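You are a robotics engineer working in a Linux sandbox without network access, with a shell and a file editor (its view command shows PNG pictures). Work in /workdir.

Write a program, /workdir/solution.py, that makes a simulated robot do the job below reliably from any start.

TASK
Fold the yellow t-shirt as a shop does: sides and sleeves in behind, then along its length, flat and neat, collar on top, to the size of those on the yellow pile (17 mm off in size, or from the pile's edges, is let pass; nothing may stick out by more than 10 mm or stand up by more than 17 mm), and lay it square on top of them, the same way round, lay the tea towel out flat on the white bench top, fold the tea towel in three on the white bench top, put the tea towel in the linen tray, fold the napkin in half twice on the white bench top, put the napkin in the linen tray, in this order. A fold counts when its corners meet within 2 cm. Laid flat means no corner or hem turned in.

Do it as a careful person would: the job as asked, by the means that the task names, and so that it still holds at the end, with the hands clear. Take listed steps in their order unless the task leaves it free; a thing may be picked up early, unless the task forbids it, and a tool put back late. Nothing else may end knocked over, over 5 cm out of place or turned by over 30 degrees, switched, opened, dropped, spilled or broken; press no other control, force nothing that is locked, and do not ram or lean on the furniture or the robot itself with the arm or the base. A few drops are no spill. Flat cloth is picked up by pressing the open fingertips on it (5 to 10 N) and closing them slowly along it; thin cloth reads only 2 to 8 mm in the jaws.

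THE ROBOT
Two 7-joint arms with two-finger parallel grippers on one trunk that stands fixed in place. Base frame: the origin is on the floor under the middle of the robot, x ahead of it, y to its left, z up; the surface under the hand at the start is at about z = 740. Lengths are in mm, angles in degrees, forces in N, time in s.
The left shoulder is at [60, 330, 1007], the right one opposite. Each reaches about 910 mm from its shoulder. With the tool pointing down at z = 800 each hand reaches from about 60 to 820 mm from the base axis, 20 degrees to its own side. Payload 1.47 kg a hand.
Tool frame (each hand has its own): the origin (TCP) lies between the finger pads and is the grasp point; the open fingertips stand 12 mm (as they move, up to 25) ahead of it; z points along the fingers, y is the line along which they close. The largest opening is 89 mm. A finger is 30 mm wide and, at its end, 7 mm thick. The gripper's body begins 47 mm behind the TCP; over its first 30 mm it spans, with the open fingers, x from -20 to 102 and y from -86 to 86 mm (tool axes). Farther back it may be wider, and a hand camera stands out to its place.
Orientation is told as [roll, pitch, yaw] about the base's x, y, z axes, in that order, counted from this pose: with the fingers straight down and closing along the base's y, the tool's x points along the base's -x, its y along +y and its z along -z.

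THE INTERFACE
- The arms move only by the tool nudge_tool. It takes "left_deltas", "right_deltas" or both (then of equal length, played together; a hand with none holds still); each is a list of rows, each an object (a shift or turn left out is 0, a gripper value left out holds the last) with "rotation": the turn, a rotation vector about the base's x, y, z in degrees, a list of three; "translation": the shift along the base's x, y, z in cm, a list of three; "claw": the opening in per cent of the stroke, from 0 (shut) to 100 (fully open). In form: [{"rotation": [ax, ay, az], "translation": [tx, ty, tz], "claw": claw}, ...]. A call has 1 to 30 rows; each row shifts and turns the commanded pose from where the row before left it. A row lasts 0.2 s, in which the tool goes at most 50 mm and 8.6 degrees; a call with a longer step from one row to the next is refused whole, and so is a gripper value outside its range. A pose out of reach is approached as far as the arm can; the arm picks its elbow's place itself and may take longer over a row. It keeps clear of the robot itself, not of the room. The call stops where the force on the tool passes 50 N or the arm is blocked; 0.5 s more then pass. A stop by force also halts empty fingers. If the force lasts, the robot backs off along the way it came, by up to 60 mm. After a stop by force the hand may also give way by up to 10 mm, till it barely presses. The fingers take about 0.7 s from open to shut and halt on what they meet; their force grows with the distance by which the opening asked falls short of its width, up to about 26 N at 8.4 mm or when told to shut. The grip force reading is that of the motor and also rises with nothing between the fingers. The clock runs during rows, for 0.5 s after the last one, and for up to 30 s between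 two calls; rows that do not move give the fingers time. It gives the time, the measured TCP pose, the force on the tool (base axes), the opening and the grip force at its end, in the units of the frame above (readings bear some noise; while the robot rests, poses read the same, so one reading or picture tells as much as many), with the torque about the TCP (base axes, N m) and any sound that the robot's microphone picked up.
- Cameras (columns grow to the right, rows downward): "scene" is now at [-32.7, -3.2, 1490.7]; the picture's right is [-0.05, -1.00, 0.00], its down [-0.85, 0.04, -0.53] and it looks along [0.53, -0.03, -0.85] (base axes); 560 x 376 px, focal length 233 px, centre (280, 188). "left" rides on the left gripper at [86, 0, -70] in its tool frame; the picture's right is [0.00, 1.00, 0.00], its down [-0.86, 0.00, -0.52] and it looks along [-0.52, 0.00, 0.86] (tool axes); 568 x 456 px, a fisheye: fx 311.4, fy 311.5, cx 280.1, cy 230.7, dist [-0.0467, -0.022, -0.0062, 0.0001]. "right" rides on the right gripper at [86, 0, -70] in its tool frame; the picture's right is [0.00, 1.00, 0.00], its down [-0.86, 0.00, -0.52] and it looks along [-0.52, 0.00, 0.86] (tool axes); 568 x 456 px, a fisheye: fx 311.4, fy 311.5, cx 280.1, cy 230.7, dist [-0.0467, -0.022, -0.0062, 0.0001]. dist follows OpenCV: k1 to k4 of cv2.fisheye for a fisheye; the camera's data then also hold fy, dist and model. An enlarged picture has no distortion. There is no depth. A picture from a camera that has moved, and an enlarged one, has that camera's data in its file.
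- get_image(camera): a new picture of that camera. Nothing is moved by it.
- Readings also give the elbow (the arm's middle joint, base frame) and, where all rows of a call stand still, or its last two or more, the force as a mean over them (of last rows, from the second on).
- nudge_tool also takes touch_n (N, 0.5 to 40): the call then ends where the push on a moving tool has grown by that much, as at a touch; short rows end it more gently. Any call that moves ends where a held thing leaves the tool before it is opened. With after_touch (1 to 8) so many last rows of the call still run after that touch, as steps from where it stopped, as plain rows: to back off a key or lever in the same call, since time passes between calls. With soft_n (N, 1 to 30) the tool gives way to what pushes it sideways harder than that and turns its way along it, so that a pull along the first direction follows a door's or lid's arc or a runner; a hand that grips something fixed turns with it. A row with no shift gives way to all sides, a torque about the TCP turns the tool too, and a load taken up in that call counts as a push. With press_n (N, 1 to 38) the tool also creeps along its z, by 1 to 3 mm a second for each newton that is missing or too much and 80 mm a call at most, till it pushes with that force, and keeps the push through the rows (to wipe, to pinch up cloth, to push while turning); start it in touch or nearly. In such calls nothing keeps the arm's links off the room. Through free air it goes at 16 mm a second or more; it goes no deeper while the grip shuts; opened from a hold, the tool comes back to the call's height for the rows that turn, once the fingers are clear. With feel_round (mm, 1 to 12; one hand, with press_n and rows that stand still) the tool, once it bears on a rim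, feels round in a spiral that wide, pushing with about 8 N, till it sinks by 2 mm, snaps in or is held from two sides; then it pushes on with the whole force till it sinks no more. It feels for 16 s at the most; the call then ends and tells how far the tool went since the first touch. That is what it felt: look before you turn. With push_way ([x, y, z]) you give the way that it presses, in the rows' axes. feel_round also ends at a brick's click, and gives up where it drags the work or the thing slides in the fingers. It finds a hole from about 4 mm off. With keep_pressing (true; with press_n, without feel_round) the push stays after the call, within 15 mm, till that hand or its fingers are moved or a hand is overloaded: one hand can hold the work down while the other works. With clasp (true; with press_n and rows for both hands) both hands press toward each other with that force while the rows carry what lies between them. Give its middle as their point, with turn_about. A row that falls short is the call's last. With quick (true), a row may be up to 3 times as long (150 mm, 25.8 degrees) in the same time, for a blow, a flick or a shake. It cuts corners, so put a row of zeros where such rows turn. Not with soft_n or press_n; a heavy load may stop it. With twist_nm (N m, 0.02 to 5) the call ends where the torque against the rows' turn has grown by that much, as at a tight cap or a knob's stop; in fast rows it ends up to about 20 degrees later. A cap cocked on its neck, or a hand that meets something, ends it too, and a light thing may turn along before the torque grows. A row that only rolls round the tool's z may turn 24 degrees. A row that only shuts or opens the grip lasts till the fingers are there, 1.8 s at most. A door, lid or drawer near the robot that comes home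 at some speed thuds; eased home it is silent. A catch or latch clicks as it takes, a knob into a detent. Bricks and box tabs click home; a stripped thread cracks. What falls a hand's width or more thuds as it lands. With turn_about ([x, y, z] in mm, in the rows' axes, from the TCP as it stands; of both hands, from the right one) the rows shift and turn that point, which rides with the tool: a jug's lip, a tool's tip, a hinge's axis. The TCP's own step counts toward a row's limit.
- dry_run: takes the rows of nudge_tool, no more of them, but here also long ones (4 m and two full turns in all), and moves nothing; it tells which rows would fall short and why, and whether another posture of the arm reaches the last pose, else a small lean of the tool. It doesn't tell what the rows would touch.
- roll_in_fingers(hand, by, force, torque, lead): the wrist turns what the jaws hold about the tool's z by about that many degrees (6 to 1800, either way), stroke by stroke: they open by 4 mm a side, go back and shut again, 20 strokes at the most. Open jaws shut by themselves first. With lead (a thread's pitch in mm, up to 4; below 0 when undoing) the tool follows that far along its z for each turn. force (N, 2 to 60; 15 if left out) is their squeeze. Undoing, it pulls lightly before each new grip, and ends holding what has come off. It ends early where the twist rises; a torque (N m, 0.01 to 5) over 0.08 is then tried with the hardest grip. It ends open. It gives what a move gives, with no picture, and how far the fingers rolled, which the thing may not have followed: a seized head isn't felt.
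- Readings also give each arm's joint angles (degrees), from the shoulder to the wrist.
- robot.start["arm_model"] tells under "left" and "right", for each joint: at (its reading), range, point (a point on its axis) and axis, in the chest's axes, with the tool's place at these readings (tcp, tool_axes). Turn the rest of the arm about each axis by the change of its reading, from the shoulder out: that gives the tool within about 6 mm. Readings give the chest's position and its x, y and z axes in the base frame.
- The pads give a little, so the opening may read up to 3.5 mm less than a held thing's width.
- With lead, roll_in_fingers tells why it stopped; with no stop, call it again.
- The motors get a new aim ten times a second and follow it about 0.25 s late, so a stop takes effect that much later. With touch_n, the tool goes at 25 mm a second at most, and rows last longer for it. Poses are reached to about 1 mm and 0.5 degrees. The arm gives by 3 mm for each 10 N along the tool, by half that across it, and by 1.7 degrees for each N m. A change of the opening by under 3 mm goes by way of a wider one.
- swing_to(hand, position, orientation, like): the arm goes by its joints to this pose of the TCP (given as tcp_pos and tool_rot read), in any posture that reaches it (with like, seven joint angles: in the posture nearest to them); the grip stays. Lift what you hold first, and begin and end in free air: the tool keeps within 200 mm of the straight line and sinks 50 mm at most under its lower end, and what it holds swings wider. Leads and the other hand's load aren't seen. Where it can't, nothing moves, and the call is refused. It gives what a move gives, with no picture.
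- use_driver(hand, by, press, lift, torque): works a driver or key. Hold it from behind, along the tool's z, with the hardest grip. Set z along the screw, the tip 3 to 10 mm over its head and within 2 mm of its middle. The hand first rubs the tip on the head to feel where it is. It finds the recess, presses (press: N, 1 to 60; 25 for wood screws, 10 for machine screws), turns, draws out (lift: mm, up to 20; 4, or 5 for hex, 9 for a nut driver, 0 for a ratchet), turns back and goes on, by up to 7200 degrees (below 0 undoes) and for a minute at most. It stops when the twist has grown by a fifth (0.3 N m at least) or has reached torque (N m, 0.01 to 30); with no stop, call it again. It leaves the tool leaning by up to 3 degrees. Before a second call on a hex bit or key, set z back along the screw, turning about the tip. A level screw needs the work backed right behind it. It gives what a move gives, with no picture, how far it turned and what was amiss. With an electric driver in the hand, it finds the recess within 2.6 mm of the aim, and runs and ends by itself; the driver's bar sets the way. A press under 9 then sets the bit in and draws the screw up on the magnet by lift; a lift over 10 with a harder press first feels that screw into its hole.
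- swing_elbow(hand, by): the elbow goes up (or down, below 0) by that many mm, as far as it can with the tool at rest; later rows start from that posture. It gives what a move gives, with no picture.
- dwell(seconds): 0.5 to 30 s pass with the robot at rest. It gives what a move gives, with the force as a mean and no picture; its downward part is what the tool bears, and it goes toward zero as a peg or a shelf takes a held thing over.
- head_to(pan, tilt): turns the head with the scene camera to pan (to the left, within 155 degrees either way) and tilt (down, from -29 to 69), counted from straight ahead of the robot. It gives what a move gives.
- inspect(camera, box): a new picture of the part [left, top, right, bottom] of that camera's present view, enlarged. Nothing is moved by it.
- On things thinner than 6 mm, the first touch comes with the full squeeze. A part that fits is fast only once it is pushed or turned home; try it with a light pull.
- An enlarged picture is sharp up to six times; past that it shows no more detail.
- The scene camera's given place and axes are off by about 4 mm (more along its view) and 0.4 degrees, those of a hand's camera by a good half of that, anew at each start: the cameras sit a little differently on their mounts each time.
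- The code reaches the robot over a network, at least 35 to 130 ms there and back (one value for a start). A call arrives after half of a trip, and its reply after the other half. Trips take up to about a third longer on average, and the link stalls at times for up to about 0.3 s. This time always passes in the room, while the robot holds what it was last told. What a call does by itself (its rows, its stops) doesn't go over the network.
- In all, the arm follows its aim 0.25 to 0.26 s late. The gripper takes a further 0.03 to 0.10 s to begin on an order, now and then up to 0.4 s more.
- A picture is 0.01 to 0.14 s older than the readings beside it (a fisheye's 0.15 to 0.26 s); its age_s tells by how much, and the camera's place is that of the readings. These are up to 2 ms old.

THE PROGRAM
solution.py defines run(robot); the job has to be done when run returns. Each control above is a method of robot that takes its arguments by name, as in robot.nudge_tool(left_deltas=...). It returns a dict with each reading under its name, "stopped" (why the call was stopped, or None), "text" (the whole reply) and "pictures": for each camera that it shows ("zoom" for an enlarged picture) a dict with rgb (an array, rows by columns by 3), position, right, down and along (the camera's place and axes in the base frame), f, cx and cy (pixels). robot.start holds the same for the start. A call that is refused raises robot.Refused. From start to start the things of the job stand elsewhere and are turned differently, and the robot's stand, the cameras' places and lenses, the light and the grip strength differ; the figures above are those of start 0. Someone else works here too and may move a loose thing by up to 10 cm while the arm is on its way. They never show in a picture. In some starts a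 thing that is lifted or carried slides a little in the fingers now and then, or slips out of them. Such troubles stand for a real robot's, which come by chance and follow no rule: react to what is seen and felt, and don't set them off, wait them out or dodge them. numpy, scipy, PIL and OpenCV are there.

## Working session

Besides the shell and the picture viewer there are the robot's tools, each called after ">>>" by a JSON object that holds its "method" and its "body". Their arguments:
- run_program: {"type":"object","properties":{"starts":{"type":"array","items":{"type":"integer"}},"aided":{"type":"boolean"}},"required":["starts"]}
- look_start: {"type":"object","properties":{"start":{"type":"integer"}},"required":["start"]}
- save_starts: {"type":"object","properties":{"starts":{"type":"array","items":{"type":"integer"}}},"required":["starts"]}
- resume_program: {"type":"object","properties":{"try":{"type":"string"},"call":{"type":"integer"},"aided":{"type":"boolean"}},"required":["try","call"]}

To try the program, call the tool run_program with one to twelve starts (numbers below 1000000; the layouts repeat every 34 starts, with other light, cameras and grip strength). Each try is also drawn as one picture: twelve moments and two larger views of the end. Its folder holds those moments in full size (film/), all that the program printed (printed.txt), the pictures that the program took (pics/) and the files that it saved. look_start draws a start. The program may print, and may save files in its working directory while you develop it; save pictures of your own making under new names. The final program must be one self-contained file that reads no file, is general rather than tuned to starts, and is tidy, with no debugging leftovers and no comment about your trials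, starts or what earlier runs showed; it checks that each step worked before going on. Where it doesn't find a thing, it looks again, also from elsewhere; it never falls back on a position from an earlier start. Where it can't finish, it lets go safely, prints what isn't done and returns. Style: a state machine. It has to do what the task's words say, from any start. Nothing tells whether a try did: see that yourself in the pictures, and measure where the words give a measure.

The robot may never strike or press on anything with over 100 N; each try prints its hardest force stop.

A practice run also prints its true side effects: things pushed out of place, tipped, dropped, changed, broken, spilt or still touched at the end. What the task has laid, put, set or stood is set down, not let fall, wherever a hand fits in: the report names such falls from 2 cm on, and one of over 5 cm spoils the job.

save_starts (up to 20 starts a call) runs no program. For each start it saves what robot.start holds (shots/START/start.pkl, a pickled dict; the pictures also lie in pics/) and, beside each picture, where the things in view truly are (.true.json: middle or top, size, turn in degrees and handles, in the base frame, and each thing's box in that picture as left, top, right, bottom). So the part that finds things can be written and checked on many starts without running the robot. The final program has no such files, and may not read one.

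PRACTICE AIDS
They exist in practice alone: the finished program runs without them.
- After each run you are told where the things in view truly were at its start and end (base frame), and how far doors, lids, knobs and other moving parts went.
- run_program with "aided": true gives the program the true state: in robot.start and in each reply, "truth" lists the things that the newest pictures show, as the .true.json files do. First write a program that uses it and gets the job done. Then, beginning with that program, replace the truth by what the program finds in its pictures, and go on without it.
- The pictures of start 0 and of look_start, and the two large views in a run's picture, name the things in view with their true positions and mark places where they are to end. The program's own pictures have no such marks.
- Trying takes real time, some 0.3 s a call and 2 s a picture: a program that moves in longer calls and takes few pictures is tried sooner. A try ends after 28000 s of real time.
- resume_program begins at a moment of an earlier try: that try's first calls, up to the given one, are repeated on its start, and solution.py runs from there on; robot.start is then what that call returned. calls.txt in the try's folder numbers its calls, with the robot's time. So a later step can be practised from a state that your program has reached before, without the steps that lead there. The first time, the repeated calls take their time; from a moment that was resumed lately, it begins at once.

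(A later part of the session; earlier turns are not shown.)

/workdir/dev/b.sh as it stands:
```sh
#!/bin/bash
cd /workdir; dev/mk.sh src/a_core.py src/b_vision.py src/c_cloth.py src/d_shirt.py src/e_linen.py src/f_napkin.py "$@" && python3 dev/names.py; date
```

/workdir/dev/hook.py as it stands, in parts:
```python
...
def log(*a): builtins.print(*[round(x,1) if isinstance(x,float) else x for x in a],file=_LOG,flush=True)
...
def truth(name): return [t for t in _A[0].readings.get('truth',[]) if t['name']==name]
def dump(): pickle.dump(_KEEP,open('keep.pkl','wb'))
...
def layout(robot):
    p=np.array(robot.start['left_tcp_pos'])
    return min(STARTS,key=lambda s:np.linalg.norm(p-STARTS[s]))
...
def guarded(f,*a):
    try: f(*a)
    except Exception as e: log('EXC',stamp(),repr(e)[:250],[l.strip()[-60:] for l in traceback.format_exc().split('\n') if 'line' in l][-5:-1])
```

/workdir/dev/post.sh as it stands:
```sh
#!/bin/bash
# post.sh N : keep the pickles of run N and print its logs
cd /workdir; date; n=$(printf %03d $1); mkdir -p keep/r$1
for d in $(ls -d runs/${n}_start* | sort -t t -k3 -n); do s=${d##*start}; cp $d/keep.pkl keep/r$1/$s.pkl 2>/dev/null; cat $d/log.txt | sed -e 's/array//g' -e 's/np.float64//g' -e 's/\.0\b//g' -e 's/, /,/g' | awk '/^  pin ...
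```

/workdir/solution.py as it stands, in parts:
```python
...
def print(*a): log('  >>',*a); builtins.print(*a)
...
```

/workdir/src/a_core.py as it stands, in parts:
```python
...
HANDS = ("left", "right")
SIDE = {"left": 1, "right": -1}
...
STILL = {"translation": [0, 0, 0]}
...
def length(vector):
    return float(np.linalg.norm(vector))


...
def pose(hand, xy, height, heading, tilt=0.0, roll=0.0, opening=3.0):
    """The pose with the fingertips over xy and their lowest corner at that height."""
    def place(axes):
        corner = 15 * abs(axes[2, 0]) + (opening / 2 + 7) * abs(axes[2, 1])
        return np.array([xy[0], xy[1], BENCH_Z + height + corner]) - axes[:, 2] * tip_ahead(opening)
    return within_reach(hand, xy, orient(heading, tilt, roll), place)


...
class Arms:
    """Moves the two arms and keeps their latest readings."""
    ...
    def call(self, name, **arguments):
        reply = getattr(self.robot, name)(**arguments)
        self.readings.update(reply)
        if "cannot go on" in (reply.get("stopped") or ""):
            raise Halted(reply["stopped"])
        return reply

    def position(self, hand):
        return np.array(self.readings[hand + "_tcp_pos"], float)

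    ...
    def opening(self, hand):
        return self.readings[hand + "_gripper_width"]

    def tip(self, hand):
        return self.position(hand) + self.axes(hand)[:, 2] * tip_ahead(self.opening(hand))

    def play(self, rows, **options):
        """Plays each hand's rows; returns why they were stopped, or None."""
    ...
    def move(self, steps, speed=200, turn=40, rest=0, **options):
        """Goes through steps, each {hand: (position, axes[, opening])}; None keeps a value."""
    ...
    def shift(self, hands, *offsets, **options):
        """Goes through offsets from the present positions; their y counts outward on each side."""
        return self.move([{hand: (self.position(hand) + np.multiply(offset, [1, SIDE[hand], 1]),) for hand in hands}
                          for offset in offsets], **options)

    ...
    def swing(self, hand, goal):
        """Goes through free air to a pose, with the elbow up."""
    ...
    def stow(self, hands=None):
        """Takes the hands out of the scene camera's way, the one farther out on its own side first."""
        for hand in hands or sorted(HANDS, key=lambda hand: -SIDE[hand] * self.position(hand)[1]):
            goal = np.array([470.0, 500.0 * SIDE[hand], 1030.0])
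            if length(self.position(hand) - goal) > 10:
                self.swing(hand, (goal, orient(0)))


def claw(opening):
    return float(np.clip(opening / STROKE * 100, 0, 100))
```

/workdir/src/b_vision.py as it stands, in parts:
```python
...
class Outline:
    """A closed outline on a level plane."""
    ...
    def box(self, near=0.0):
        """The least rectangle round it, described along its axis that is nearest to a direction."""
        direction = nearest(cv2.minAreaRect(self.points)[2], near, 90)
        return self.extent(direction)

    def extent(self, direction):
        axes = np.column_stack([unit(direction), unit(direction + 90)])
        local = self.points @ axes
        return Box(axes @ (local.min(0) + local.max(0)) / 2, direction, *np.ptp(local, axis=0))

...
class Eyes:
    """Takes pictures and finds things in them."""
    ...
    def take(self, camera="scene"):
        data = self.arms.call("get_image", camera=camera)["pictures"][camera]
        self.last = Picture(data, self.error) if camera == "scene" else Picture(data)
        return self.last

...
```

>>> {"method": "run_program", "body": {"starts": [0,2,28,9,10,29,31,1,4,11,13,30], "aided": true}}

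```text
start 0: the program ran to its end; ended at 103 s after 50 calls; force stops 0; side effects: none; picture: runs/037_start0/film.png
truly, at the start (base frame, mm): yellow t-shirt middle [456.0, 120.0, 742.0], its own corners (two of the hem, then the upper outer ends) [[225.0, 287.0, 742.0], [225.0, -46.0, 742.0], [571.0, -132.0, 743.0], [571.0, 372.0, 743.0]], the middle of its top edge [659.0, 120.0, 742.0], 100% lying open; tea towel middle [357.0, 483.0, 758.0], its own corners [[300.0, 550.0, 741.0], [388.0, 618.0, 752.0], [407.0, 367.0, 741.0], [280.0, 355.0, 741.0]], 28% lying open; white bench top top [565.0, 120.0, 740.0], turned 90.0 degrees; tray top [602.0, 702.0, 745.0], turned -95.0 degrees; napkin middle [387.0, -344.0, 740.0], its own corners [[219.0, -254.0, 740.0], [298.0, -513.0, 740.0], [555.0, -432.0, 740.0], [478.0, -177.0, 740.0]], 100% lying open; linen tray middle [602.0, 702.0, 755.0], turned -95.0 degrees; folded yellow t-shirt middle [632.0, -317.0, 771.0], turned -88.0 degrees; folded yellow t-shirt middle [637.0, -310.0, 750.0], turned -91.0 degrees
truly, at the end (base frame, mm): yellow t-shirt middle [456.0, 120.0, 742.0], its own corners (two of the hem, then the upper outer ends) [[225.0, 287.0, 742.0], [225.0, -46.0, 742.0], [571.0, -132.0, 743.0], [571.0, 372.0, 743.0]], the middle of its top edge [659.0, 120.0, 742.0], 100% lying open; tea towel middle [357.0, 483.0, 758.0], its own corners [[300.0, 550.0, 741.0], [388.0, 618.0, 752.0], [407.0, 367.0, 741.0], [280.0, 355.0, 741.0]], 28% lying open; white bench top top [565.0, 120.0, 740.0], turned 90.0 degrees; tray top [602.0, 702.0, 745.0], turned -95.0 degrees; napkin middle [361.0, -589.0, 743.0], its own corners [[421.0, -647.0, 741.0], [424.0, -641.0, 741.0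], [422.0, -648.0, 740.0], [416.0, -650.0, 741.0]], 21% lying open; folded yellow t-shirt middle [632.0, -316.0, 771.0], turned -88.0 degrees; linen tray middle [602.0, 702.0, 755.0], turned -95.0 degrees; folded yellow t-shirt middle [638.0, -310.0, 750.0], turned -91.0 degrees
Not done: put the napkin in the tray.

start 2: the program ran to its end; ended at 84 s after 39 calls; force stops 0; side effects: none; picture: runs/037_start2/film.png
truly, at the start (base frame, mm): yellow t-shirt middle [456.0, 70.0, 742.0], its own corners (two of the hem, then the upper outer ends) [[224.0, 237.0, 742.0], [225.0, -96.0, 742.0], [571.0, -182.0, 743.0], [571.0, 323.0, 743.0]], the middle of its top edge [659.0, 70.0, 742.0], 100% lying open; tea towel middle [357.0, 433.0, 758.0], its own corners [[300.0, 500.0, 741.0], [387.0, 568.0, 752.0], [407.0, 317.0, 741.0], [280.0, 305.0, 741.0]], 28% lying open; white bench top top [565.0, 70.0, 740.0], turned 90.0 degrees; tray top [704.0, 574.0, 745.0], turned -97.0 degrees; napkin middle [363.0, -372.0, 740.0], its own corners [[196.0, -280.0, 740.0], [271.0, -539.0, 740.0], [530.0, -464.0, 740.0], [455.0, -205.0, 740.0]], 100% lying open; linen tray middle [704.0, 574.0, 755.0], turned -97.0 degrees; folded yellow t-shirt middle [754.0, -271.0, 771.0], turned -101.0 degrees; folded yellow t-shirt middle [761.0, -266.0, 750.0], turned -104.0 degrees
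truly, at the end (base frame, mm): yellow t-shirt middle [456.0, 70.0, 742.0], its own corners (two of the hem, then the upper outer ends) [[224.0, 237.0, 742.0], [225.0, -96.0, 742.0], [571.0, -182.0, 743.0], [571.0, 323.0, 743.0]], the middle of its top edge [659.0, 70.0, 742.0], 100% lying open; tea towel middle [357.0, 433.0, 758.0], its own corners [[300.0, 500.0, 741.0], [387.0, 568.0, 752.0], [407.0, 317.0, 741.0], [280.0, 305.0, 741.0]], 28% lying open; white bench top top [565.0, 70.0, 740.0], turned 90.0 degrees; tray top [704.0, 574.0, 745.0], turned -97.0 degrees; napkin middle [363.0, -369.0, 740.0], its own corners [[291.0, -251.0, 740.0], [348.0, -498.0, 740.0], [441.0, -486.0, 740.0], [378.0, -236.0, 740.0]], 36% lying open; linen tray middle [704.0, 574.0, 755.0], turned -97.0 degrees; folded yellow t-shirt middle [754.0, -271.0, 771.0], turned -101.0 degrees
Trying to fold the napkin in half: the napkin was not held.
Not done: fold the napkin in half; fold the napkin in half again; put the napkin in the tray.

start 28: the program ran to its end; ended at 79 s after 39 calls; force stops 0; side effects: none; picture: runs/037_start28/film.png
truly, at the start (base frame, mm): yellow t-shirt middle [456.0, 70.0, 742.0], its own corners (two of the hem, then the upper outer ends) [[224.0, 237.0, 742.0], [225.0, -96.0, 742.0], [571.0, -182.0, 743.0], [571.0, 323.0, 743.0]], the middle of its top edge [659.0, 70.0, 742.0], 100% lying open; tea towel middle [357.0, 433.0, 758.0], its own corners [[300.0, 500.0, 741.0], [387.0, 568.0, 752.0], [407.0, 317.0, 741.0], [280.0, 305.0, 741.0]], 28% lying open; white bench top top [565.0, 70.0, 740.0], turned 90.0 degrees; tray top [731.0, 579.0, 745.0], turned -32.0 degrees; napkin middle [370.0, -380.0, 740.0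], its own corners [[279.0, -212.0, 740.0], [202.0, -471.0, 740.0], [461.0, -548.0, 740.0], [538.0, -289.0, 740.0]], 100% lying open; linen tray middle [731.0, 579.0, 755.0], turned -32.0 degrees
truly, at the end (base frame, mm): yellow t-shirt middle [456.0, 70.0, 742.0], its own corners (two of the hem, then the upper outer ends) [[224.0, 237.0, 742.0], [225.0, -96.0, 742.0], [571.0, -182.0, 743.0], [571.0, 323.0, 743.0]], the middle of its top edge [659.0, 70.0, 742.0], 100% lying open; tea towel middle [357.0, 433.0, 758.0], its own corners [[300.0, 500.0, 741.0], [387.0, 568.0, 752.0], [407.0, 317.0, 741.0], [280.0, 305.0, 741.0]], 28% lying open; white bench top top [565.0, 70.0, 740.0], turned 90.0 degrees; tray top [731.0, 579.0, 745.0], turned -32.0 degrees; napkin middle [368.0, -374.0, 740.0], its own corners [[371.0, -240.0, 740.0], [278.0, -475.0, 740.0], [365.0, -509.0, 740.0], [446.0, -270.0, 740.0]], 34% lying open; linen tray middle [731.0, 579.0, 755.0], turned -32.0 degrees
Trying to fold the napkin in half: the napkin was not held.
Not done: fold the napkin in half; fold the napkin in half again; put the napkin in the tray.

start 9: the program ran to its end; ended at 70 s after 39 calls; force stops 0; side effects: none; picture: runs/037_start9/film.png
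truly, at the start (base frame, mm): yellow t-shirt middle [456.0, 70.0, 742.0], its own corners (two of the hem, then the upper outer ends) [[224.0, 237.0, 742.0], [225.0, -96.0, 742.0], [571.0, -182.0, 743.0], [571.0, 323.0, 743.0]], the middle of its top edge [659.0, 70.0, 742.0], 100% lying open; tea towel middle [357.0, 433.0, 758.0], its own corners [[300.0, 500.0, 741.0], [387.0, 568.0, 752.0], [407.0, 317.0, 741.0], [280.0, 305.0, 741.0]], 28% lying open; white bench top top [565.0, 70.0, 740.0], turned 90.0 degrees; tray top [742.0, 691.0, 745.0], turned 101.0 degrees; napkin middle [345.0, -375.0, 740.0], its own corners [[186.0, -269.0, 740.0], [239.0, -534.0, 740.0], [504.0, -481.0, 740.0], [451.0, -216.0, 740.0]], 100% lying open
truly, at the end (base frame, mm): yellow t-shirt middle [456.0, 70.0, 742.0], its own corners (two of the hem, then the upper outer ends) [[224.0, 237.0, 742.0], [225.0, -96.0, 742.0], [571.0, -182.0, 743.0], [571.0, 323.0, 743.0]], the middle of its top edge [659.0, 70.0, 742.0], 100% lying open; tea towel middle [357.0, 433.0, 758.0], its own corners [[300.0, 500.0, 741.0], [387.0, 568.0, 752.0], [407.0, 317.0, 741.0], [280.0, 305.0, 741.0]], 28% lying open; white bench top top [565.0, 70.0, 740.0], turned 90.0 degrees; tray top [742.0, 691.0, 745.0], turned 101.0 degrees; napkin middle [343.0, -369.0, 740.0], its own corners [[287.0, -246.0, 740.0], [304.0, -501.0, 740.0], [413.0, -491.0, 740.0], [372.0, -237.0, 740.0]], 38% lying open; linen tray middle [742.0, 691.0, 755.0], turned 101.0 degrees; folded yellow t-shirt middle [767.0, -292.0, 771.0], turned -113.0 degrees
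Trying to fold the napkin in half: the napkin was not held.
Not done: fold the napkin in half; fold the napkin in half again; put the napkin in the tray.

start 10: the program ran to its end; ended at 78 s after 39 calls; force stops 0; side effects: none; picture: runs/037_start10/film.png
truly, at the start (base frame, mm): yellow t-shirt middle [456.0, 70.0, 742.0], its own corners (two of the hem, then the upper outer ends) [[224.0, 237.0, 742.0], [225.0, -96.0, 742.0], [571.0, -182.0, 743.0], [571.0, 323.0, 743.0]], the middle of its top edge [659.0, 70.0, 742.0], 100% lying open; tea towel middle [357.0, 433.0, 758.0], its own corners [[300.0, 500.0, 741.0], [387.0, 568.0, 752.0], [407.0, 317.0, 741.0], [280.0, 305.0, 741.0]], 28% lying open; white bench top top [565.0, 70.0, 740.0], turned 90.0 degrees; tray top [679.0, 525.0, 745.0], turned -21.0 degrees; napkin middle [334.0, -362.0, 740.0], its own corners [[187.0, -241.0, 740.0], [213.0, -509.0, 740.0], [482.0, -483.0, 740.0], [455.0, -214.0, 740.0]], 100% lying open; linen tray middle [679.0, 525.0, 755.0], turned -21.0 degrees
truly, at the end (base frame, mm): yellow t-shirt middle [456.0, 70.0, 742.0], its own corners (two of the hem, then the upper outer ends) [[224.0, 237.0, 742.0], [225.0, -96.0, 742.0], [571.0, -182.0, 743.0], [571.0, 323.0, 743.0]], the middle of its top edge [659.0, 70.0, 742.0], 100% lying open; tea towel middle [357.0, 433.0, 758.0], its own corners [[300.0, 500.0, 741.0], [387.0, 568.0, 752.0], [407.0, 317.0, 741.0], [280.0, 305.0, 741.0]], 28% lying open; white bench top top [565.0, 70.0, 740.0], turned 90.0 degrees; tray top [679.0, 525.0, 745.0], turned -21.0 degrees; napkin middle [334.0, -358.0, 740.0], its own corners [[294.0, -228.0, 740.0], [290.0, -478.0, 740.0], [388.0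, -487.0, 740.0], [374.0, -233.0, 740.0]], 33% lying open; linen tray middle [679.0, 525.0, 755.0], turned -21.0 degrees; folded yellow t-shirt middle [709.0, -313.0, 771.0], turned -80.0 degrees; folded yellow t-shirt middle [713.0, -306.0, 750.0], turned -82.0 degrees
Trying to fold the napkin in half: the napkin was not held.
Not done: fold the napkin in half; fold the napkin in half again; put the napkin in the tray.

start 29: the program ran to its end; ended at 89 s after 40 calls; force stops 0; side effects: none; picture: runs/037_start29/film.png
truly, at the start (base frame, mm): yellow t-shirt middle [456.0, 70.0, 742.0], its own corners (two of the hem, then the upper outer ends) [[225.0, 237.0, 742.0], [225.0, -96.0, 742.0], [571.0, -182.0, 743.0], [571.0, 322.0, 743.0]], the middle of its top edge [659.0, 70.0, 742.0], 100% lying open; tea towel middle [357.0, 433.0, 758.0], its own corners [[300.0, 500.0, 741.0], [388.0, 568.0, 752.0], [407.0, 317.0, 741.0], [280.0, 305.0, 741.0]], 28% lying open; white bench top top [565.0, 70.0, 740.0], turned 90.0 degrees; tray top [774.0, 616.0, 745.0], turned -75.0 degrees; napkin middle [385.0, -369.0, 740.0], its own corners [[231.0, -256.0, 740.0], [272.0, -523.0, 740.0], [539.0, -482.0, 740.0], [498.0, -215.0, 740.0]], 100% lying open; folded yellow t-shirt middle [653.0, -318.0, 771.0], turned -84.0 degrees; folded yellow t-shirt middle [658.0, -311.0, 750.0], turned -87.0 degrees; linen tray middle [774.0, 616.0, 755.0], turned -75.0 degrees
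truly, at the end (base frame, mm): yellow t-shirt middle [456.0, 70.0, 742.0], its own corners (two of the hem, then the upper outer ends) [[225.0, 237.0, 742.0], [225.0, -96.0, 742.0], [571.0, -182.0, 743.0], [571.0, 322.0, 743.0]], the middle of its top edge [659.0, 70.0, 742.0], 100% lying open; tea towel middle [357.0, 433.0, 758.0], its own corners [[300.0, 500.0, 741.0], [388.0, 568.0, 752.0], [407.0, 317.0, 741.0], [280.0, 305.0, 741.0]], 28% lying open; white bench top top [565.0, 70.0, 740.0], turned 90.0 degrees; tray top [774.0, 616.0, 745.0], turned -75.0 degrees; napkin middle [383.0, -358.0, 741.0], its own corners [[313.0, -229.0, 740.0], [331.0, -488.0, 740.0], [453.0, -487.0, 740.0], [435.0, -221.0, 740.0]], 49% lying open; folded yellow t-shirt middle [653.0, -318.0, 771.0], turned -84.0 degrees; folded yellow t-shirt middle [658.0, -311.0, 750.0], turned -87.0 degrees; linen tray middle [774.0, 616.0, 755.0], turned -75.0 degrees
Trying to fold the napkin in half: the napkin was not held.
Not done: fold the napkin in half; fold the napkin in half again; put the napkin in the tray.

start 31: the program ran to its end; ended at 96 s after 51 calls; force stops 0; side effects: none; picture: runs/037_start31/film.png
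truly, at the start (base frame, mm): yellow t-shirt middle [556.0, 70.0, 742.0], its own corners (two of the hem, then the upper outer ends) [[324.0, 237.0, 742.0], [325.0, -96.0, 742.0], [671.0, -182.0, 743.0], [671.0, 323.0, 743.0]], the middle of its top edge [759.0, 70.0, 742.0], 100% lying open; tea towel middle [457.0, 433.0, 758.0], its own corners [[400.0, 500.0, 741.0], [487.0, 568.0, 752.0], [507.0, 317.0, 741.0], [380.0, 305.0, 741.0]], 28% lying open; white bench top top [665.0, 70.0, 740.0], turned 90.0 degrees; tray top [713.0, 528.0, 745.0], turned -99.0 degrees; napkin middle [474.0, -366.0, 740.0], its own corners [[374.0, -203.0, 740.0], [311.0, -466.0, 740.0], [574.0, -529.0, 740.0], [637.0, -266.0, 740.0]], 100% lying open; linen tray middle [713.0, 528.0, 755.0], turned -99.0 degrees
truly, at the end (base frame, mm): yellow t-shirt middle [556.0, 70.0, 742.0], its own corners (two of the hem, then the upper outer ends) [[324.0, 237.0, 742.0], [325.0, -96.0, 742.0], [671.0, -182.0, 743.0], [671.0, 323.0, 743.0]], the middle of its top edge [759.0, 70.0, 742.0], 100% lying open; tea towel middle [457.0, 433.0, 758.0], its own corners [[400.0, 500.0, 741.0], [487.0, 568.0, 752.0], [507.0, 317.0, 741.0], [380.0, 305.0, 741.0]], 28% lying open; white bench top top [665.0, 70.0, 740.0], turned 90.0 degrees; tray top [713.0, 528.0, 745.0], turned -99.0 degrees; napkin middle [469.0, -270.0, 742.0], its own corners [[333.0, -315.0, 741.0], [595.0, -325.0, 741.0], [605.0, -313.0, 740.0], [338.0, -313.0, 740.0]], 34% lying open; linen tray middle [713.0, 528.0, 755.0], turned -99.0 degrees
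Trying to fold the napkin in half: the napkin does not lie folded in half.
Not done: fold the napkin in half; fold the napkin in half again; put the napkin in the tray.

start 1: the program ran to its end; ended at 92 s after 51 calls; force stops 0; side effects: none; picture: runs/037_start1/film.png
truly, at the start (base frame, mm): yellow t-shirt middle [456.0, -30.0, 742.0], its own corners (two of the hem, then the upper outer ends) [[225.0, 137.0, 742.0], [225.0, -196.0, 742.0], [571.0, -282.0, 743.0], [571.0, 223.0, 743.0]], the middle of its top edge [659.0, -30.0, 742.0], 100% lying open; tea towel middle [357.0, 333.0, 758.0], its own corners [[300.0, 400.0, 741.0], [387.0, 468.0, 752.0], [407.0, 217.0, 741.0], [280.0, 205.0, 741.0]], 28% lying open; white bench top top [565.0, -30.0, 740.0], turned 90.0 degrees; tray top [652.0, 369.0, 745.0], turned -4.0 degrees; napkin middle [384.0, -475.0, 740.0], its own corners [[239.0, -351.0, 740.0], [260.0, -620.0, 740.0], [529.0, -599.0, 740.0], [508.0, -330.0, 740.0]], 100% lying open; linen tray middle [652.0, 369.0, 755.0], turned -4.0 degrees
truly, at the end (base frame, mm): yellow t-shirt middle [456.0, -30.0, 742.0], its own corners (two of the hem, then the upper outer ends) [[225.0, 137.0, 742.0], [225.0, -196.0, 742.0], [571.0, -282.0, 743.0], [571.0, 223.0, 743.0]], the middle of its top edge [659.0, -30.0, 742.0], 100% lying open; tea towel middle [357.0, 333.0, 758.0], its own corners [[300.0, 400.0, 741.0], [387.0, 468.0, 752.0], [407.0, 217.0, 741.0], [280.0, 205.0, 741.0]], 28% lying open; white bench top top [565.0, -30.0, 740.0], turned 90.0 degrees; tray top [652.0, 369.0, 745.0], turned -4.0 degrees; napkin middle [371.0, -390.0, 740.0], its own corners [[328.0, -264.0, 740.0], [331.0, -516.0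, 740.0], [426.0, -519.0, 740.0], [403.0, -260.0, 740.0]], 34% lying open; linen tray middle [652.0, 369.0, 755.0], turned -4.0 degrees; folded yellow t-shirt middle [772.0, -317.0, 771.0], turned -68.0 degrees
Trying to fold the napkin in half: the napkin was not held.
Not done: fold the napkin in half; fold the napkin in half again; put the napkin in the tray.

start 4: the program ran to its end; ended at 119 s after 62 calls; force stops 0; side effects: none; picture: runs/037_start4/film.png
truly, at the start (base frame, mm): yellow t-shirt middle [506.0, -30.0, 742.0], its own corners (two of the hem, then the upper outer ends) [[275.0, 137.0, 742.0], [275.0, -196.0, 742.0], [621.0, -282.0, 743.0], [621.0, 223.0, 743.0]], the middle of its top edge [709.0, -30.0, 742.0], 100% lying open; tea towel middle [407.0, 333.0, 758.0], its own corners [[350.0, 400.0, 741.0], [437.0, 468.0, 752.0], [457.0, 217.0, 741.0], [330.0, 205.0, 741.0]], 28% lying open; white bench top top [615.0, -30.0, 740.0], turned 90.0 degrees; tray top [683.0, 450.0, 745.0], turned -74.0 degrees; napkin middle [413.0, -451.0, 740.0], its own corners [[283.0, -311.0, 740.0], [273.0, -581.0, 740.0], [543.0, -591.0, 740.0], [553.0, -321.0, 740.0]], 100% lying open; folded yellow t-shirt middle [828.0, -337.0, 771.0], turned -99.0 degrees; folded yellow t-shirt middle [834.0, -332.0, 750.0], turned -101.0 degrees
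truly, at the end (base frame, mm): yellow t-shirt middle [506.0, -30.0, 742.0], its own corners (two of the hem, then the upper outer ends) [[275.0, 137.0, 742.0], [275.0, -196.0, 742.0], [621.0, -282.0, 743.0], [621.0, 223.0, 743.0]], the middle of its top edge [709.0, -30.0, 742.0], 100% lying open; tea towel middle [407.0, 333.0, 758.0], its own corners [[350.0, 400.0, 741.0], [437.0, 468.0, 752.0], [457.0, 217.0, 741.0], [330.0, 205.0, 741.0]], 28% lying open; white bench top top [615.0, -30.0, 740.0], turned 90.0 degrees; tray top [683.0, 450.0, 745.0], turned -74.0 degrees; napkin middle [416.0, -593.0, 743.0], its own corners [[482.0, -647.0, 741.0], [483.0, -646.0, 741.0], [482.0, -647.0, 740.0], [472.0, -642.0, 741.0]], 22% lying open; linen tray middle [683.0, 450.0, 755.0], turned -74.0 degrees
Not done: put the napkin in the tray.

start 11: the program ran to its end; ended at 85 s after 51 calls; force stops 0; side effects: none; picture: runs/037_start11/film.png
truly, at the start (base frame, mm): yellow t-shirt middle [456.0, -30.0, 742.0], its own corners (two of the hem, then the upper outer ends) [[225.0, 137.0, 742.0], [225.0, -196.0, 742.0], [571.0, -282.0, 743.0], [571.0, 222.0, 743.0]], the middle of its top edge [659.0, -30.0, 742.0], 100% lying open; tea towel middle [357.0, 333.0, 758.0], its own corners [[300.0, 400.0, 741.0], [388.0, 468.0, 752.0], [407.0, 217.0, 741.0], [280.0, 205.0, 741.0]], 28% lying open; white bench top top [565.0, -30.0, 740.0], turned 90.0 degrees; tray top [565.0, 643.0, 745.0], turned -8.0 degrees; napkin middle [386.0, -473.0, 740.0], its own corners [[256.0, -333.0, 740.0], [246.0, -603.0, 740.0], [516.0, -613.0, 740.0], [526.0, -343.0, 740.0]], 100% lying open
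truly, at the end (base frame, mm): yellow t-shirt middle [456.0, -30.0, 742.0], its own corners (two of the hem, then the upper outer ends) [[225.0, 137.0, 742.0], [225.0, -196.0, 742.0], [571.0, -282.0, 743.0], [571.0, 222.0, 743.0]], the middle of its top edge [659.0, -30.0, 742.0], 100% lying open; tea towel middle [357.0, 333.0, 758.0], its own corners [[300.0, 400.0, 741.0], [388.0, 468.0, 752.0], [407.0, 217.0, 741.0], [280.0, 205.0, 741.0]], 28% lying open; white bench top top [565.0, -30.0, 740.0], turned 90.0 degrees; tray top [565.0, 643.0, 745.0], turned -8.0 degrees; napkin middle [375.0, -393.0, 741.0], its own corners [[340.0, -258.0, 740.0], [322.0, -517.0, 740.0], [411.0, -531.0, 740.0], [435.0, -273.0, 740.0]], 36% lying open; linen tray middle [565.0, 643.0, 755.0], turned -8.0 degrees; folded yellow t-shirt middle [692.0, -431.0, 771.0], turned -92.0 degrees; folded yellow t-shirt middle [698.0, -425.0, 750.0], turned -95.0 degrees
Trying to fold the napkin in half: the napkin was not held.
Not done: fold the napkin in half; fold the napkin in half again; put the napkin in the tray.

start 13: the program ran to its end; ended at 99 s after 51 calls; force stops 0; side effects: none; picture: runs/037_start13/film.png
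truly, at the start (base frame, mm): yellow t-shirt middle [506.0, -30.0, 742.0], its own corners (two of the hem, then the upper outer ends) [[275.0, 137.0, 742.0], [275.0, -196.0, 742.0], [621.0, -282.0, 743.0], [621.0, 222.0, 743.0]], the middle of its top edge [709.0, -30.0, 742.0], 100% lying open; tea towel middle [407.0, 333.0, 758.0], its own corners [[350.0, 400.0, 741.0], [438.0, 468.0, 752.0], [457.0, 217.0, 741.0], [330.0, 205.0, 741.0]], 28% lying open; white bench top top [615.0, -30.0, 740.0], turned 90.0 degrees; tray top [708.0, 449.0, 745.0], turned -87.0 degrees; napkin middle [435.0, -479.0, 740.0], its own corners [[286.0, -359.0, 740.0], [315.0, -628.0, 740.0], [584.0, -599.0, 740.0], [555.0, -330.0, 740.0]], 100% lying open
truly, at the end (base frame, mm): yellow t-shirt middle [506.0, -30.0, 742.0], its own corners (two of the hem, then the upper outer ends) [[275.0, 137.0, 742.0], [275.0, -196.0, 742.0], [621.0, -282.0, 743.0], [621.0, 222.0, 743.0]], the middle of its top edge [709.0, -30.0, 742.0], 100% lying open; tea towel middle [407.0, 333.0, 758.0], its own corners [[350.0, 400.0, 741.0], [438.0, 468.0, 752.0], [457.0, 217.0, 741.0], [330.0, 205.0, 741.0]], 28% lying open; white bench top top [615.0, -30.0, 740.0], turned 90.0 degrees; tray top [708.0, 449.0, 745.0], turned -87.0 degrees; napkin middle [415.0, -380.0, 741.0], its own corners [[356.0, -254.0, 740.0], [391.0, -509.0, 740.0], [472.0, -507.0, 740.0], [442.0, -251.0, 740.0]], 35% lying open; folded yellow t-shirt middle [685.0, -450.0, 771.0], turned -93.0 degrees; folded yellow t-shirt middle [691.0, -444.0, 750.0], turned -95.0 degrees; linen tray middle [708.0, 449.0, 755.0], turned -87.0 degrees
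Trying to fold the napkin in half: the napkin was not held.
Not done: fold the napkin in half; fold the napkin in half again; put the napkin in the tray.

start 30: the program ran to its end; ended at 85 s after 52 calls; force stops 0; side effects: none; picture: runs/037_start30/film.png
truly, at the start (base frame, mm): yellow t-shirt middle [456.0, -30.0, 742.0], its own corners (two of the hem, then the upper outer ends) [[225.0, 137.0, 742.0], [225.0, -196.0, 742.0], [571.0, -282.0, 743.0], [571.0, 223.0, 743.0]], the middle of its top edge [659.0, -30.0, 742.0], 100% lying open; tea towel middle [357.0, 333.0, 758.0], its own corners [[300.0, 400.0, 741.0], [387.0, 468.0, 752.0], [407.0, 217.0, 741.0], [280.0, 205.0, 741.0]], 28% lying open; white bench top top [565.0, -30.0, 740.0], turned 90.0 degrees; tray top [731.0, 457.0, 745.0], turned -76.0 degrees; napkin middle [369.0, -484.0, 740.0], its own corners [[270.0, -321.0, 740.0], [206.0, -583.0, 740.0], [468.0, -647.0, 740.0], [532.0, -385.0, 740.0]], 100% lying open; linen tray middle [731.0, 457.0, 755.0], turned -76.0 degrees
truly, at the end (base frame, mm): yellow t-shirt middle [456.0, -30.0, 742.0], its own corners (two of the hem, then the upper outer ends) [[225.0, 137.0, 742.0], [225.0, -196.0, 742.0], [571.0, -282.0, 743.0], [571.0, 223.0, 743.0]], the middle of its top edge [659.0, -30.0, 742.0], 100% lying open; tea towel middle [357.0, 333.0, 758.0], its own corners [[300.0, 400.0, 741.0], [387.0, 468.0, 752.0], [407.0, 217.0, 741.0], [280.0, 205.0, 741.0]], 28% lying open; white bench top top [565.0, -30.0, 740.0], turned 90.0 degrees; tray top [731.0, 457.0, 745.0], turned -76.0 degrees; napkin middle [354.0, -393.0, 741.0], its own corners [[329.0, -237.0, 740.0], [216.0, -481.0, 740.0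], [411.0, -550.0, 748.0], [471.0, -288.0, 740.0]], 71% lying open; linen tray middle [731.0, 457.0, 755.0], turned -76.0 degrees; folded yellow t-shirt middle [774.0, -367.0, 771.0], turned -81.0 degrees; folded yellow t-shirt middle [779.0, -360.0, 750.0], turned -84.0 degrees
Trying to fold the napkin in half: the napkin was not held.
Not done: fold the napkin in half; fold the napkin in half again; put the napkin in the tray.
```

```bash
cd /workdir; dev/post.sh 37 | sed -e 's/\[[0-9]*\/[0-9]*\] //' | grep -v ">>" | cut -c1-190; echo; grep -h -A3 "fetch_n" runs/035_start*/log.txt | grep pinch | cut -c1-60 | tr '\n' ' '; grep -h "" runs/033_start{2,1,0,3}/log.txt | cut -c1-150 | head -40
```

```text
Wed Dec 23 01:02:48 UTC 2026

L 0 half_y=-260
  fetch_n (387,-344) 16.8deg 267x268 [1,0] [271,269,266,270] p(l1.6 r1.8)
  halve_n (354,-304) 0.3deg 265x107 gaps [8,12] [[-135,-42],[132,-47],[131,-55],[-134,-55]] top 6
   brink (291,-592) -2.0deg 265x106 over 28 [[-132,-49],[133,-45],[132,-51],[-128,-53]]
  quarter_n (360,-596) 0.1deg 128x108 SPREAD 12 [[61,-51],[64,-45],[62,-52],[56,-54]] top 19

L 1 
  fetch_n (371,-396) 4.2deg 269x268 [-1,0] [270,270,271,270] p(l0 r0) p(l0 r0) p(l0.1 r0)
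  halve_n (371,-396) 4.2deg 269x268 gaps [75,95] [[-33,135],[-49,-117],[46,-127],[42,133]] top 3

L 2 half_y=-300 rub_back=0
  fetch_n (364,-371) 16.2deg 266x266 [-2,-1] [270,270,270,270] p(l0 r0.3) p(l0.2 r0) p(l0 r0)
  halve_n (364,-371) 16.2deg 266x266 gaps [88,94] [[-37,135],[-51,-118],[42,-132],[51,125]] top 4

L 4 slide_at=(0,105) half_taut=1.5
  fetch_n (400,-380) -2.1deg 271x271 [0,0] [270,270,270,270] p(l1.6 r1.6)
  halve_n (420,-336) -0.7deg 270x107 gaps [2,4] [[-136,-54],[133,-51],[135,-51],[-134,-57]] top 12
   brink (344,-597) -0.0deg 270x106 over 27 [[-135,-51],[133,-51],[135,-50],[-131,-44]]
  quarter_n (414,-597) 2.9deg 130x107 SPREAD 12 [[65,-53],[66,-52],[65,-53],[56,-47]] top 19

L 9 half_y=-300 half_more=16
  fetch_n (346,-375) 11.5deg 267x267 [-1,0] [270,270,270,270] p(l0 r0.1) p(l0.1 r0) p(l0.2 r0)
  halve_n (346,-375) 11.5deg 267x267 gaps [85,109] [[-32,138],[-66,-116],[42,-128],[53,130]] top 0

L 10 half_y=-330 rub_back=0 half_more=16
  fetch_n (334,-362) 5.7deg 269x268 [0,0] [269,270,270,269] p(l0 r0.3) p(l0 r0) p(l0 r0.1)
  halve_n (334,-362) 5.7deg 269x268 gaps [80,98] [[-27,137],[-55,-111],[41,-130],[52,124]] top 0

L 11 slide_at=(28,100) rub_back=0
  fetch_n (372,-395) -1.7deg 270x270 [-1,-1] [270,270,270,270] p(l0 r0.1) p(l0.3 r0) p(l0 r2.1)
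  halve_n (372,-395) -1.7deg 270x270 gaps [90,96] [[-36,136],[-47,-124],[43,-135],[59,123]] top 7

L 13 half_y=-260 half_more=16 half_taut=1.5
  fetch_n (414,-380) 5.8deg 271x270 [0,0] [270,270,268,270] p(l0 r0.3) p(l0 r0.1) p(l0.1 r1.2)
  halve_n (414,-380) 5.8deg 271x270 gaps [81,86] [[-45,132],[-36,-126],[45,-132],[41,126]] top 10

L 28 half_y=-330
  fetch_n (370,-380) -16.8deg 270x271 [0,0] [270,270,270,270]
  STOP halve_napkin nudge_tool stopped in row 2 (right hand): the held thing left the tool; the commanded pose is now the measured one p(l0.1 r0)
  STOP halve_napkin nudge_tool stopped in row 3 (right hand): the held thing left the tool; the commanded pose is now the measured one p(l0.2 r0)
  STOP halve_napkin nudge_tool stopped in row 3 (right hand): the held thing left the tool; the commanded pose is now the measured one p(l0 r0.1)
  halve_n (370,-380) -16.8deg 270x271 gaps [81,93] [[-39,134],[-60,-118],[33,-125],[41,127]] top 0

L 29 half_y=-300 half_taut=1.5
  fetch_n (384,-369) 8.9deg 267x266 [1,0] [270,270,270,270] p(l0 r0) p(l0.8 r0.2) p(r0 )
  halve_n (384,-369) 8.9deg 267x266 gaps [122,122] [[-49,150],[-71,-109],[50,-127],[73,139]] top 10

L 30 slide_at=(15,112) rub_at=16
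  fetch_n (357,-383) -13.7deg 266x266 [-1,-1] [271,270,271,270] p(l0.2 r1.4) p(l0 ) p(l0.1 )
  halve_n (357,-383) -13.7deg 266x266 gaps [151,207] [[-62,135],[-114,-129],[92,-150],[88,119]] top 14

L 31 half_y=-260 half_more=16
  fetch_n (466,-314) -13.4deg 273x272 [0,-1] [270,270,270,270] p(l0 r0.1) p(l1.4 r2.4)
  halve_n (471,-277) -1.3deg 270x82 gaps [5,16] [[-137,-41],[125,-45],[135,-33],[-132,-39]] top 8

  pinch [283/1193] l1.6 r2.0   pinch [265/1188] l0.0 r0.0   pinch [281/1267] l0.0 r0.0   pinch [296/1337] l0.0 r1.3   pinch [282/1245] l1.7 r2.1   pinch [284/1148] l2.0 r1.8   pinch [289/1154] l1.8 r2.1   pinch [259/1089] l1.5 r2.0   pinch [289/1209] l2.0 r1.6   pinch [271/1197] l1.9 r2.1   pinch [270/1123] l2.3 r2.1   pinch [278/1160] l0.2 r0.0   pinch [289/1209] l0.2 r0.0   pinch [305/1292] l0.0 r0.0   pinch [275/1185] l2.0 r1.6 L 2 {'op': 80, 'pace': 12, 'force': 8.5}
  STOP [40/157] t1 nudge_tool stopped in row 10 (right hand): the held thing left the tool; the commanded pose is now the measured one
  w1.5 f18.4 top15 [269, 267, 265, 175] | w1.3 f11.9 top35 [266, 175, 265, 189] | w0.3 f0.4 top35 [265, 178, 264, 188]
L 1 {'op': 88, 'pace': 16}
  w0.0 f5.8 top0 [270, 268, 264, 171] | w0.1 f5.6 top4 [256, 184, 264, 182] | w0.0 f6.8 top8 [258, 194, 246, 183]
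L 0 {'op': 88}
  STOP [18/100]  nudge_tool stopped in row 3 (right hand): the held thing left the tool; the commanded pose is now the measured one
  w0.0 f8.7 top21 [269, 269, 260, 176] | w2.0 f6.9 top17 [268, 176, 258, 191] | w0.0 f5.5 top17 [268, 177, 259, 191]
L 3 {'pace': 16}
  w0.1 f9.8 top0 [269, 268, 262, 194] | w0.0 f8.2 top0 [266, 195, 264, 201] | w1.1 f7.7 top12 [266, 199, 247, 202]
```

```bash
cd /workdir; for n in 33 34; do echo "== $n"; for d in $(ls -d runs/0${n}_start* | sort -t t -k3 -n); do grep -v STOP $d/log.txt | tr '\n' ' ' | sed -e 's/\[[0-9, ]*\]//g' | cut -c1-200; echo; done; done; cat dev/e17.py; sed -n '/^def pinch/,/^def rub/p' runs/034_start0/solution.py | head -60
```

```text
== 33
L 0 {'op': 88}   w0.0 f8.7 top21  | w2.0 f6.9 top17  | w0.0 f5.5 top17  

L 1 {'op': 88, 'pace': 16}   w0.0 f5.8 top0  | w0.1 f5.6 top4  | w0.0 f6.8 top8  

L 2 {'op': 80, 'pace': 12, 'force': 8.5}   w1.5 f18.4 top15  | w1.3 f11.9 top35  | w0.3 f0.4 top35  

L 3 {'pace': 16}   w0.1 f9.8 top0  | w0.0 f8.2 top0  | w1.1 f7.7 top12  

L 4 {'pace': 34}   w0.1 f7.7 top0  | w0.0 f7.3 top0  | w0.0 f7.5 top7  

L 5 {'off': 7}   w0.0 f9.4 top0  | w0.0 f7.5 top0  | w0.0 f6.8 top0  

L 7 {'off': 14}   w0.0 f6.7 top0  | w0.2 f6.3 top0  | w0.0 f0.9 top0  

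L 9 {'op': 88, 'force': 3.5, 'pace': 12}   w0.0 f2.0 top0  | w0.0 f4.8 top0  | w0.0 f4.7 top0  

L 10 {'twist': 30}   w0.2 f4.1 top5  | w0.0 f6.2 top3  | w1.7 f7.5 top20  

L 12 {'shove': 1}   w0.1 f5.7 top0  | w1.7 f5.4 top24  | w0.0 f7.2 top23  

L 18 {'turn': 25}   w0.2 f8.7 top10  | w1.9 f8.1 top17  | w0.0 f8.2 top25  

L 23 {'wait': 6}   w0.0 f11.5 top0  | w0.0 f5.3 top0  | w0.0 f6.2 top0  

== 34
a [153/527] [[28, -89], , , [414, -133]] 26 [, ] b0 [157/542] [[27, -89], , , [134, -124]] 109 [[0, -1, 0], ] b1 [161/557] [[27, -89], , , [134, -125]] 67 [[0, 0, -2], ]   SHORT [162/560] b1 ached as 

V={0:dict(op=88),1:dict(op=88,pace=16),2:dict(op=80,pace=12,force=8.5),3:dict(pace=16),4:dict(pace=34),5:dict(off=7),7:dict(off=14),9:dict(op=88,force=3.5,pace=12),
   10:dict(twist=30),12:dict(shove=1),18:dict(turn=25),23:dict(wait=6)}
def trial(arms,xy,heading,op=72,pace=9,force=6.5,off=0,twist=0,shove=0,turn=0,wait=0):
    h='right'; xy=xy+unit(heading+90)*off; heading+=turn-twist/2
    at=lambda z:{h:(*pose(h,xy,z,heading,0,0,op),op)}
    if length(arms.position(h)-at(60)[h][0])>260: arms.swing(h,at(70)[h])
    arms.move([at(60)],rest=2); arms.move([at(4)],speed=130,rest=2)
    ws=np.linspace(op,5.6,round((op-4)/pace)+1); n=len(ws)-1
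    rows=[{"translation":[*unit(heading+90)*shove*(op-5.6)/2/n/10,-0.01],"claw":claw(w),"rotation":[0,0,twist/n]} for w in ws[1:]]
    rows=rows[:3]+[{"translation":[0,0,-0.01]}]*wait+rows[3:]
    arms.play({h:[STILL]*7+rows+[{"translation":[0,0,-0.01]}]},press_n=force); f=arms.readings['right_ft_force'][2]
    arms.play({h:[STILL,{"claw":0},STILL]},press_n=2.4); w=arms.opening(h)
    arms.move([{h:(arms.position(h)+[0,0,6],None,22)}],rest=1); arms.shift([h],(0,0,50))
    return w,f
def job(arms,v):
    arms.call('head_to',pan=-20,tilt=58); eyes=Eyes(arms); arms.stow(['right']); c,_=nap(arms); b=napbox(c); out=[]
    for k,(along,left,hd) in enumerate(((0,113,-90),(0,-113,-90),(113,0,0))):
        w,f=trial(arms,b.at(along,left),b.direction+hd,**v); TAG[0]=f't{k}'; eyes.take('right'); c,t=nap(arms,False); out.append(f'w{w} f{f} top{t} {sides(c)}')
        b=Box(c.mean(0),b.direction,270,270)
    log(' ',' | '.join(out))
def run(robot):
    L=layout(robot); log('L',L,V[L]); guarded(job,Arms(robot),V[L]); dump()sed: can't read runs/034_start0/solution.py: No such file or directory
```

```bash
cd /workdir; tail -45 runs/034_start0/solution.py; python3 - <<'E'
import cv2,glob
ims=[cv2.imread(f) for f in sorted(glob.glob('runs/037_start1/film/*'))]
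print(len(ims),ims[0].shape,sorted(glob.glob('runs/037_start1/film/*')))
E
```

```text
12 (400, 640, 3) ['runs/037_start1/film/00_0s.png', 'runs/037_start1/film/01_7s.png', 'runs/037_start1/film/02_8s.png', 'runs/037_start1/film/03_16s.png', 'runs/037_start1/film/04_22s.png', 'runs/037_start1/film/05_34s.png', 'runs/037_start1/film/06_34s.png', 'runs/037_start1/film/07_40s.png', 'runs/037_start1/film/08_51s.png', 'runs/037_start1/film/09_76s.png', 'runs/037_start1/film/10_82s.png', 'runs/037_start1/film/11_92s.png']tail: cannot open 'runs/034_start0/solution.py' for reading: No such file or directory
```

```bash
cd /workdir; cat > dev/e18.py <<'E'
def I(x): return np.round(x).astype(int).tolist()
V={0:dict(force=8,way=0),2:dict(force=8,way=0),3:dict(force=12,way=1),7:dict(force=12,way=0),8:dict(force=16,way=0),9:dict(force=16,way=1),10:dict(force=23,way=0),
   12:dict(force=8,way=1,tilt=15),18:dict(force=12,way=1,tilt=15),23:dict(force=12,way=0,op=50,pace=8),28:dict(force=12,way=0,pace=5),29:dict(force=17,way=0,op=58,pace=6)}
def trial(arms,b,along,op=78,pace=11,force=8,way=0,tilt=0):
    at=lambda z:{h:(*pose(h,b.at(along,SIDE[h]*(b.wide/2-22-(10 if tilt and h=='left' else -10 if tilt else 0))),z,b.direction-90,tilt,0,op),op) for h in HANDS[::-1]}
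    for h,g in at(70).items():
        if length(arms.position(h)-g[0])>200: arms.swing(h,g)
    arms.move([at(50)],rest=1); arms.move([at(4)],speed=130,rest=2)
    ws=np.linspace(op,5.6,round((op-4)/pace)+1); o=dict(push_way=[0,0,-1]) if way else {}
    rows=[{"translation":[0,0,-0.01],"claw":claw(w)} for w in ws[1:]]
    st=arms.play({h:[STILL]*7+rows+[{"translation":[0,0,-0.01]}] for h in HANDS},press_n=force,**o); f=[(round(arms.readings[h+'_ft_force'][2]),arms.opening(h),round(arms.tip(h)[2]-740,1)) for h in HANDS]
    if st: arms.play({h:[STILL]*4+[{"translation":[0,0,-0.01],"claw":claw(w)} for w in ws[1:] if w<max(map(arms.opening,HANDS))]+[STILL] for h in HANDS},press_n=force,**o)
    arms.play({h:[STILL,{"claw":0},STILL] for h in HANDS},press_n=2.4,**o); w=[arms.opening(h) for h in HANDS]
    arms.move([{h:(arms.position(h)+[0,0,6],None,22) for h in HANDS}],rest=1); arms.shift(HANDS,(0,0,50))
    return w,f
def job(arms,v):
    arms.call('head_to',pan=-20,tilt=58); eyes=Eyes(arms)
    for k in range(3):
        TAG[0]=f't{k}'; eyes.take(); t=truth('napkin')
        if not t: eyes.take('right'); t=truth('napkin')
        c=np.array(t[0]['own_corners'])[:,:2]; b=Outline(c).box() if k==0 else Outline(c).extent(b.direction)
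        if k==0: arms.stow(['left'])
        log(' ',k,'top',int(t[0]['top_z']-740),round(b.long),*trial(arms,b,[0,50-b.long/2,b.long/2-50][k],**v))
def run(robot):
    L=layout(robot); log('L',L,V[L]); guarded(job,Arms(robot),V[L]); dump()
E
dev/b.sh dev/hook.py dev/e18.py
```

```text
built
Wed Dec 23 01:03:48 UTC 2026
```

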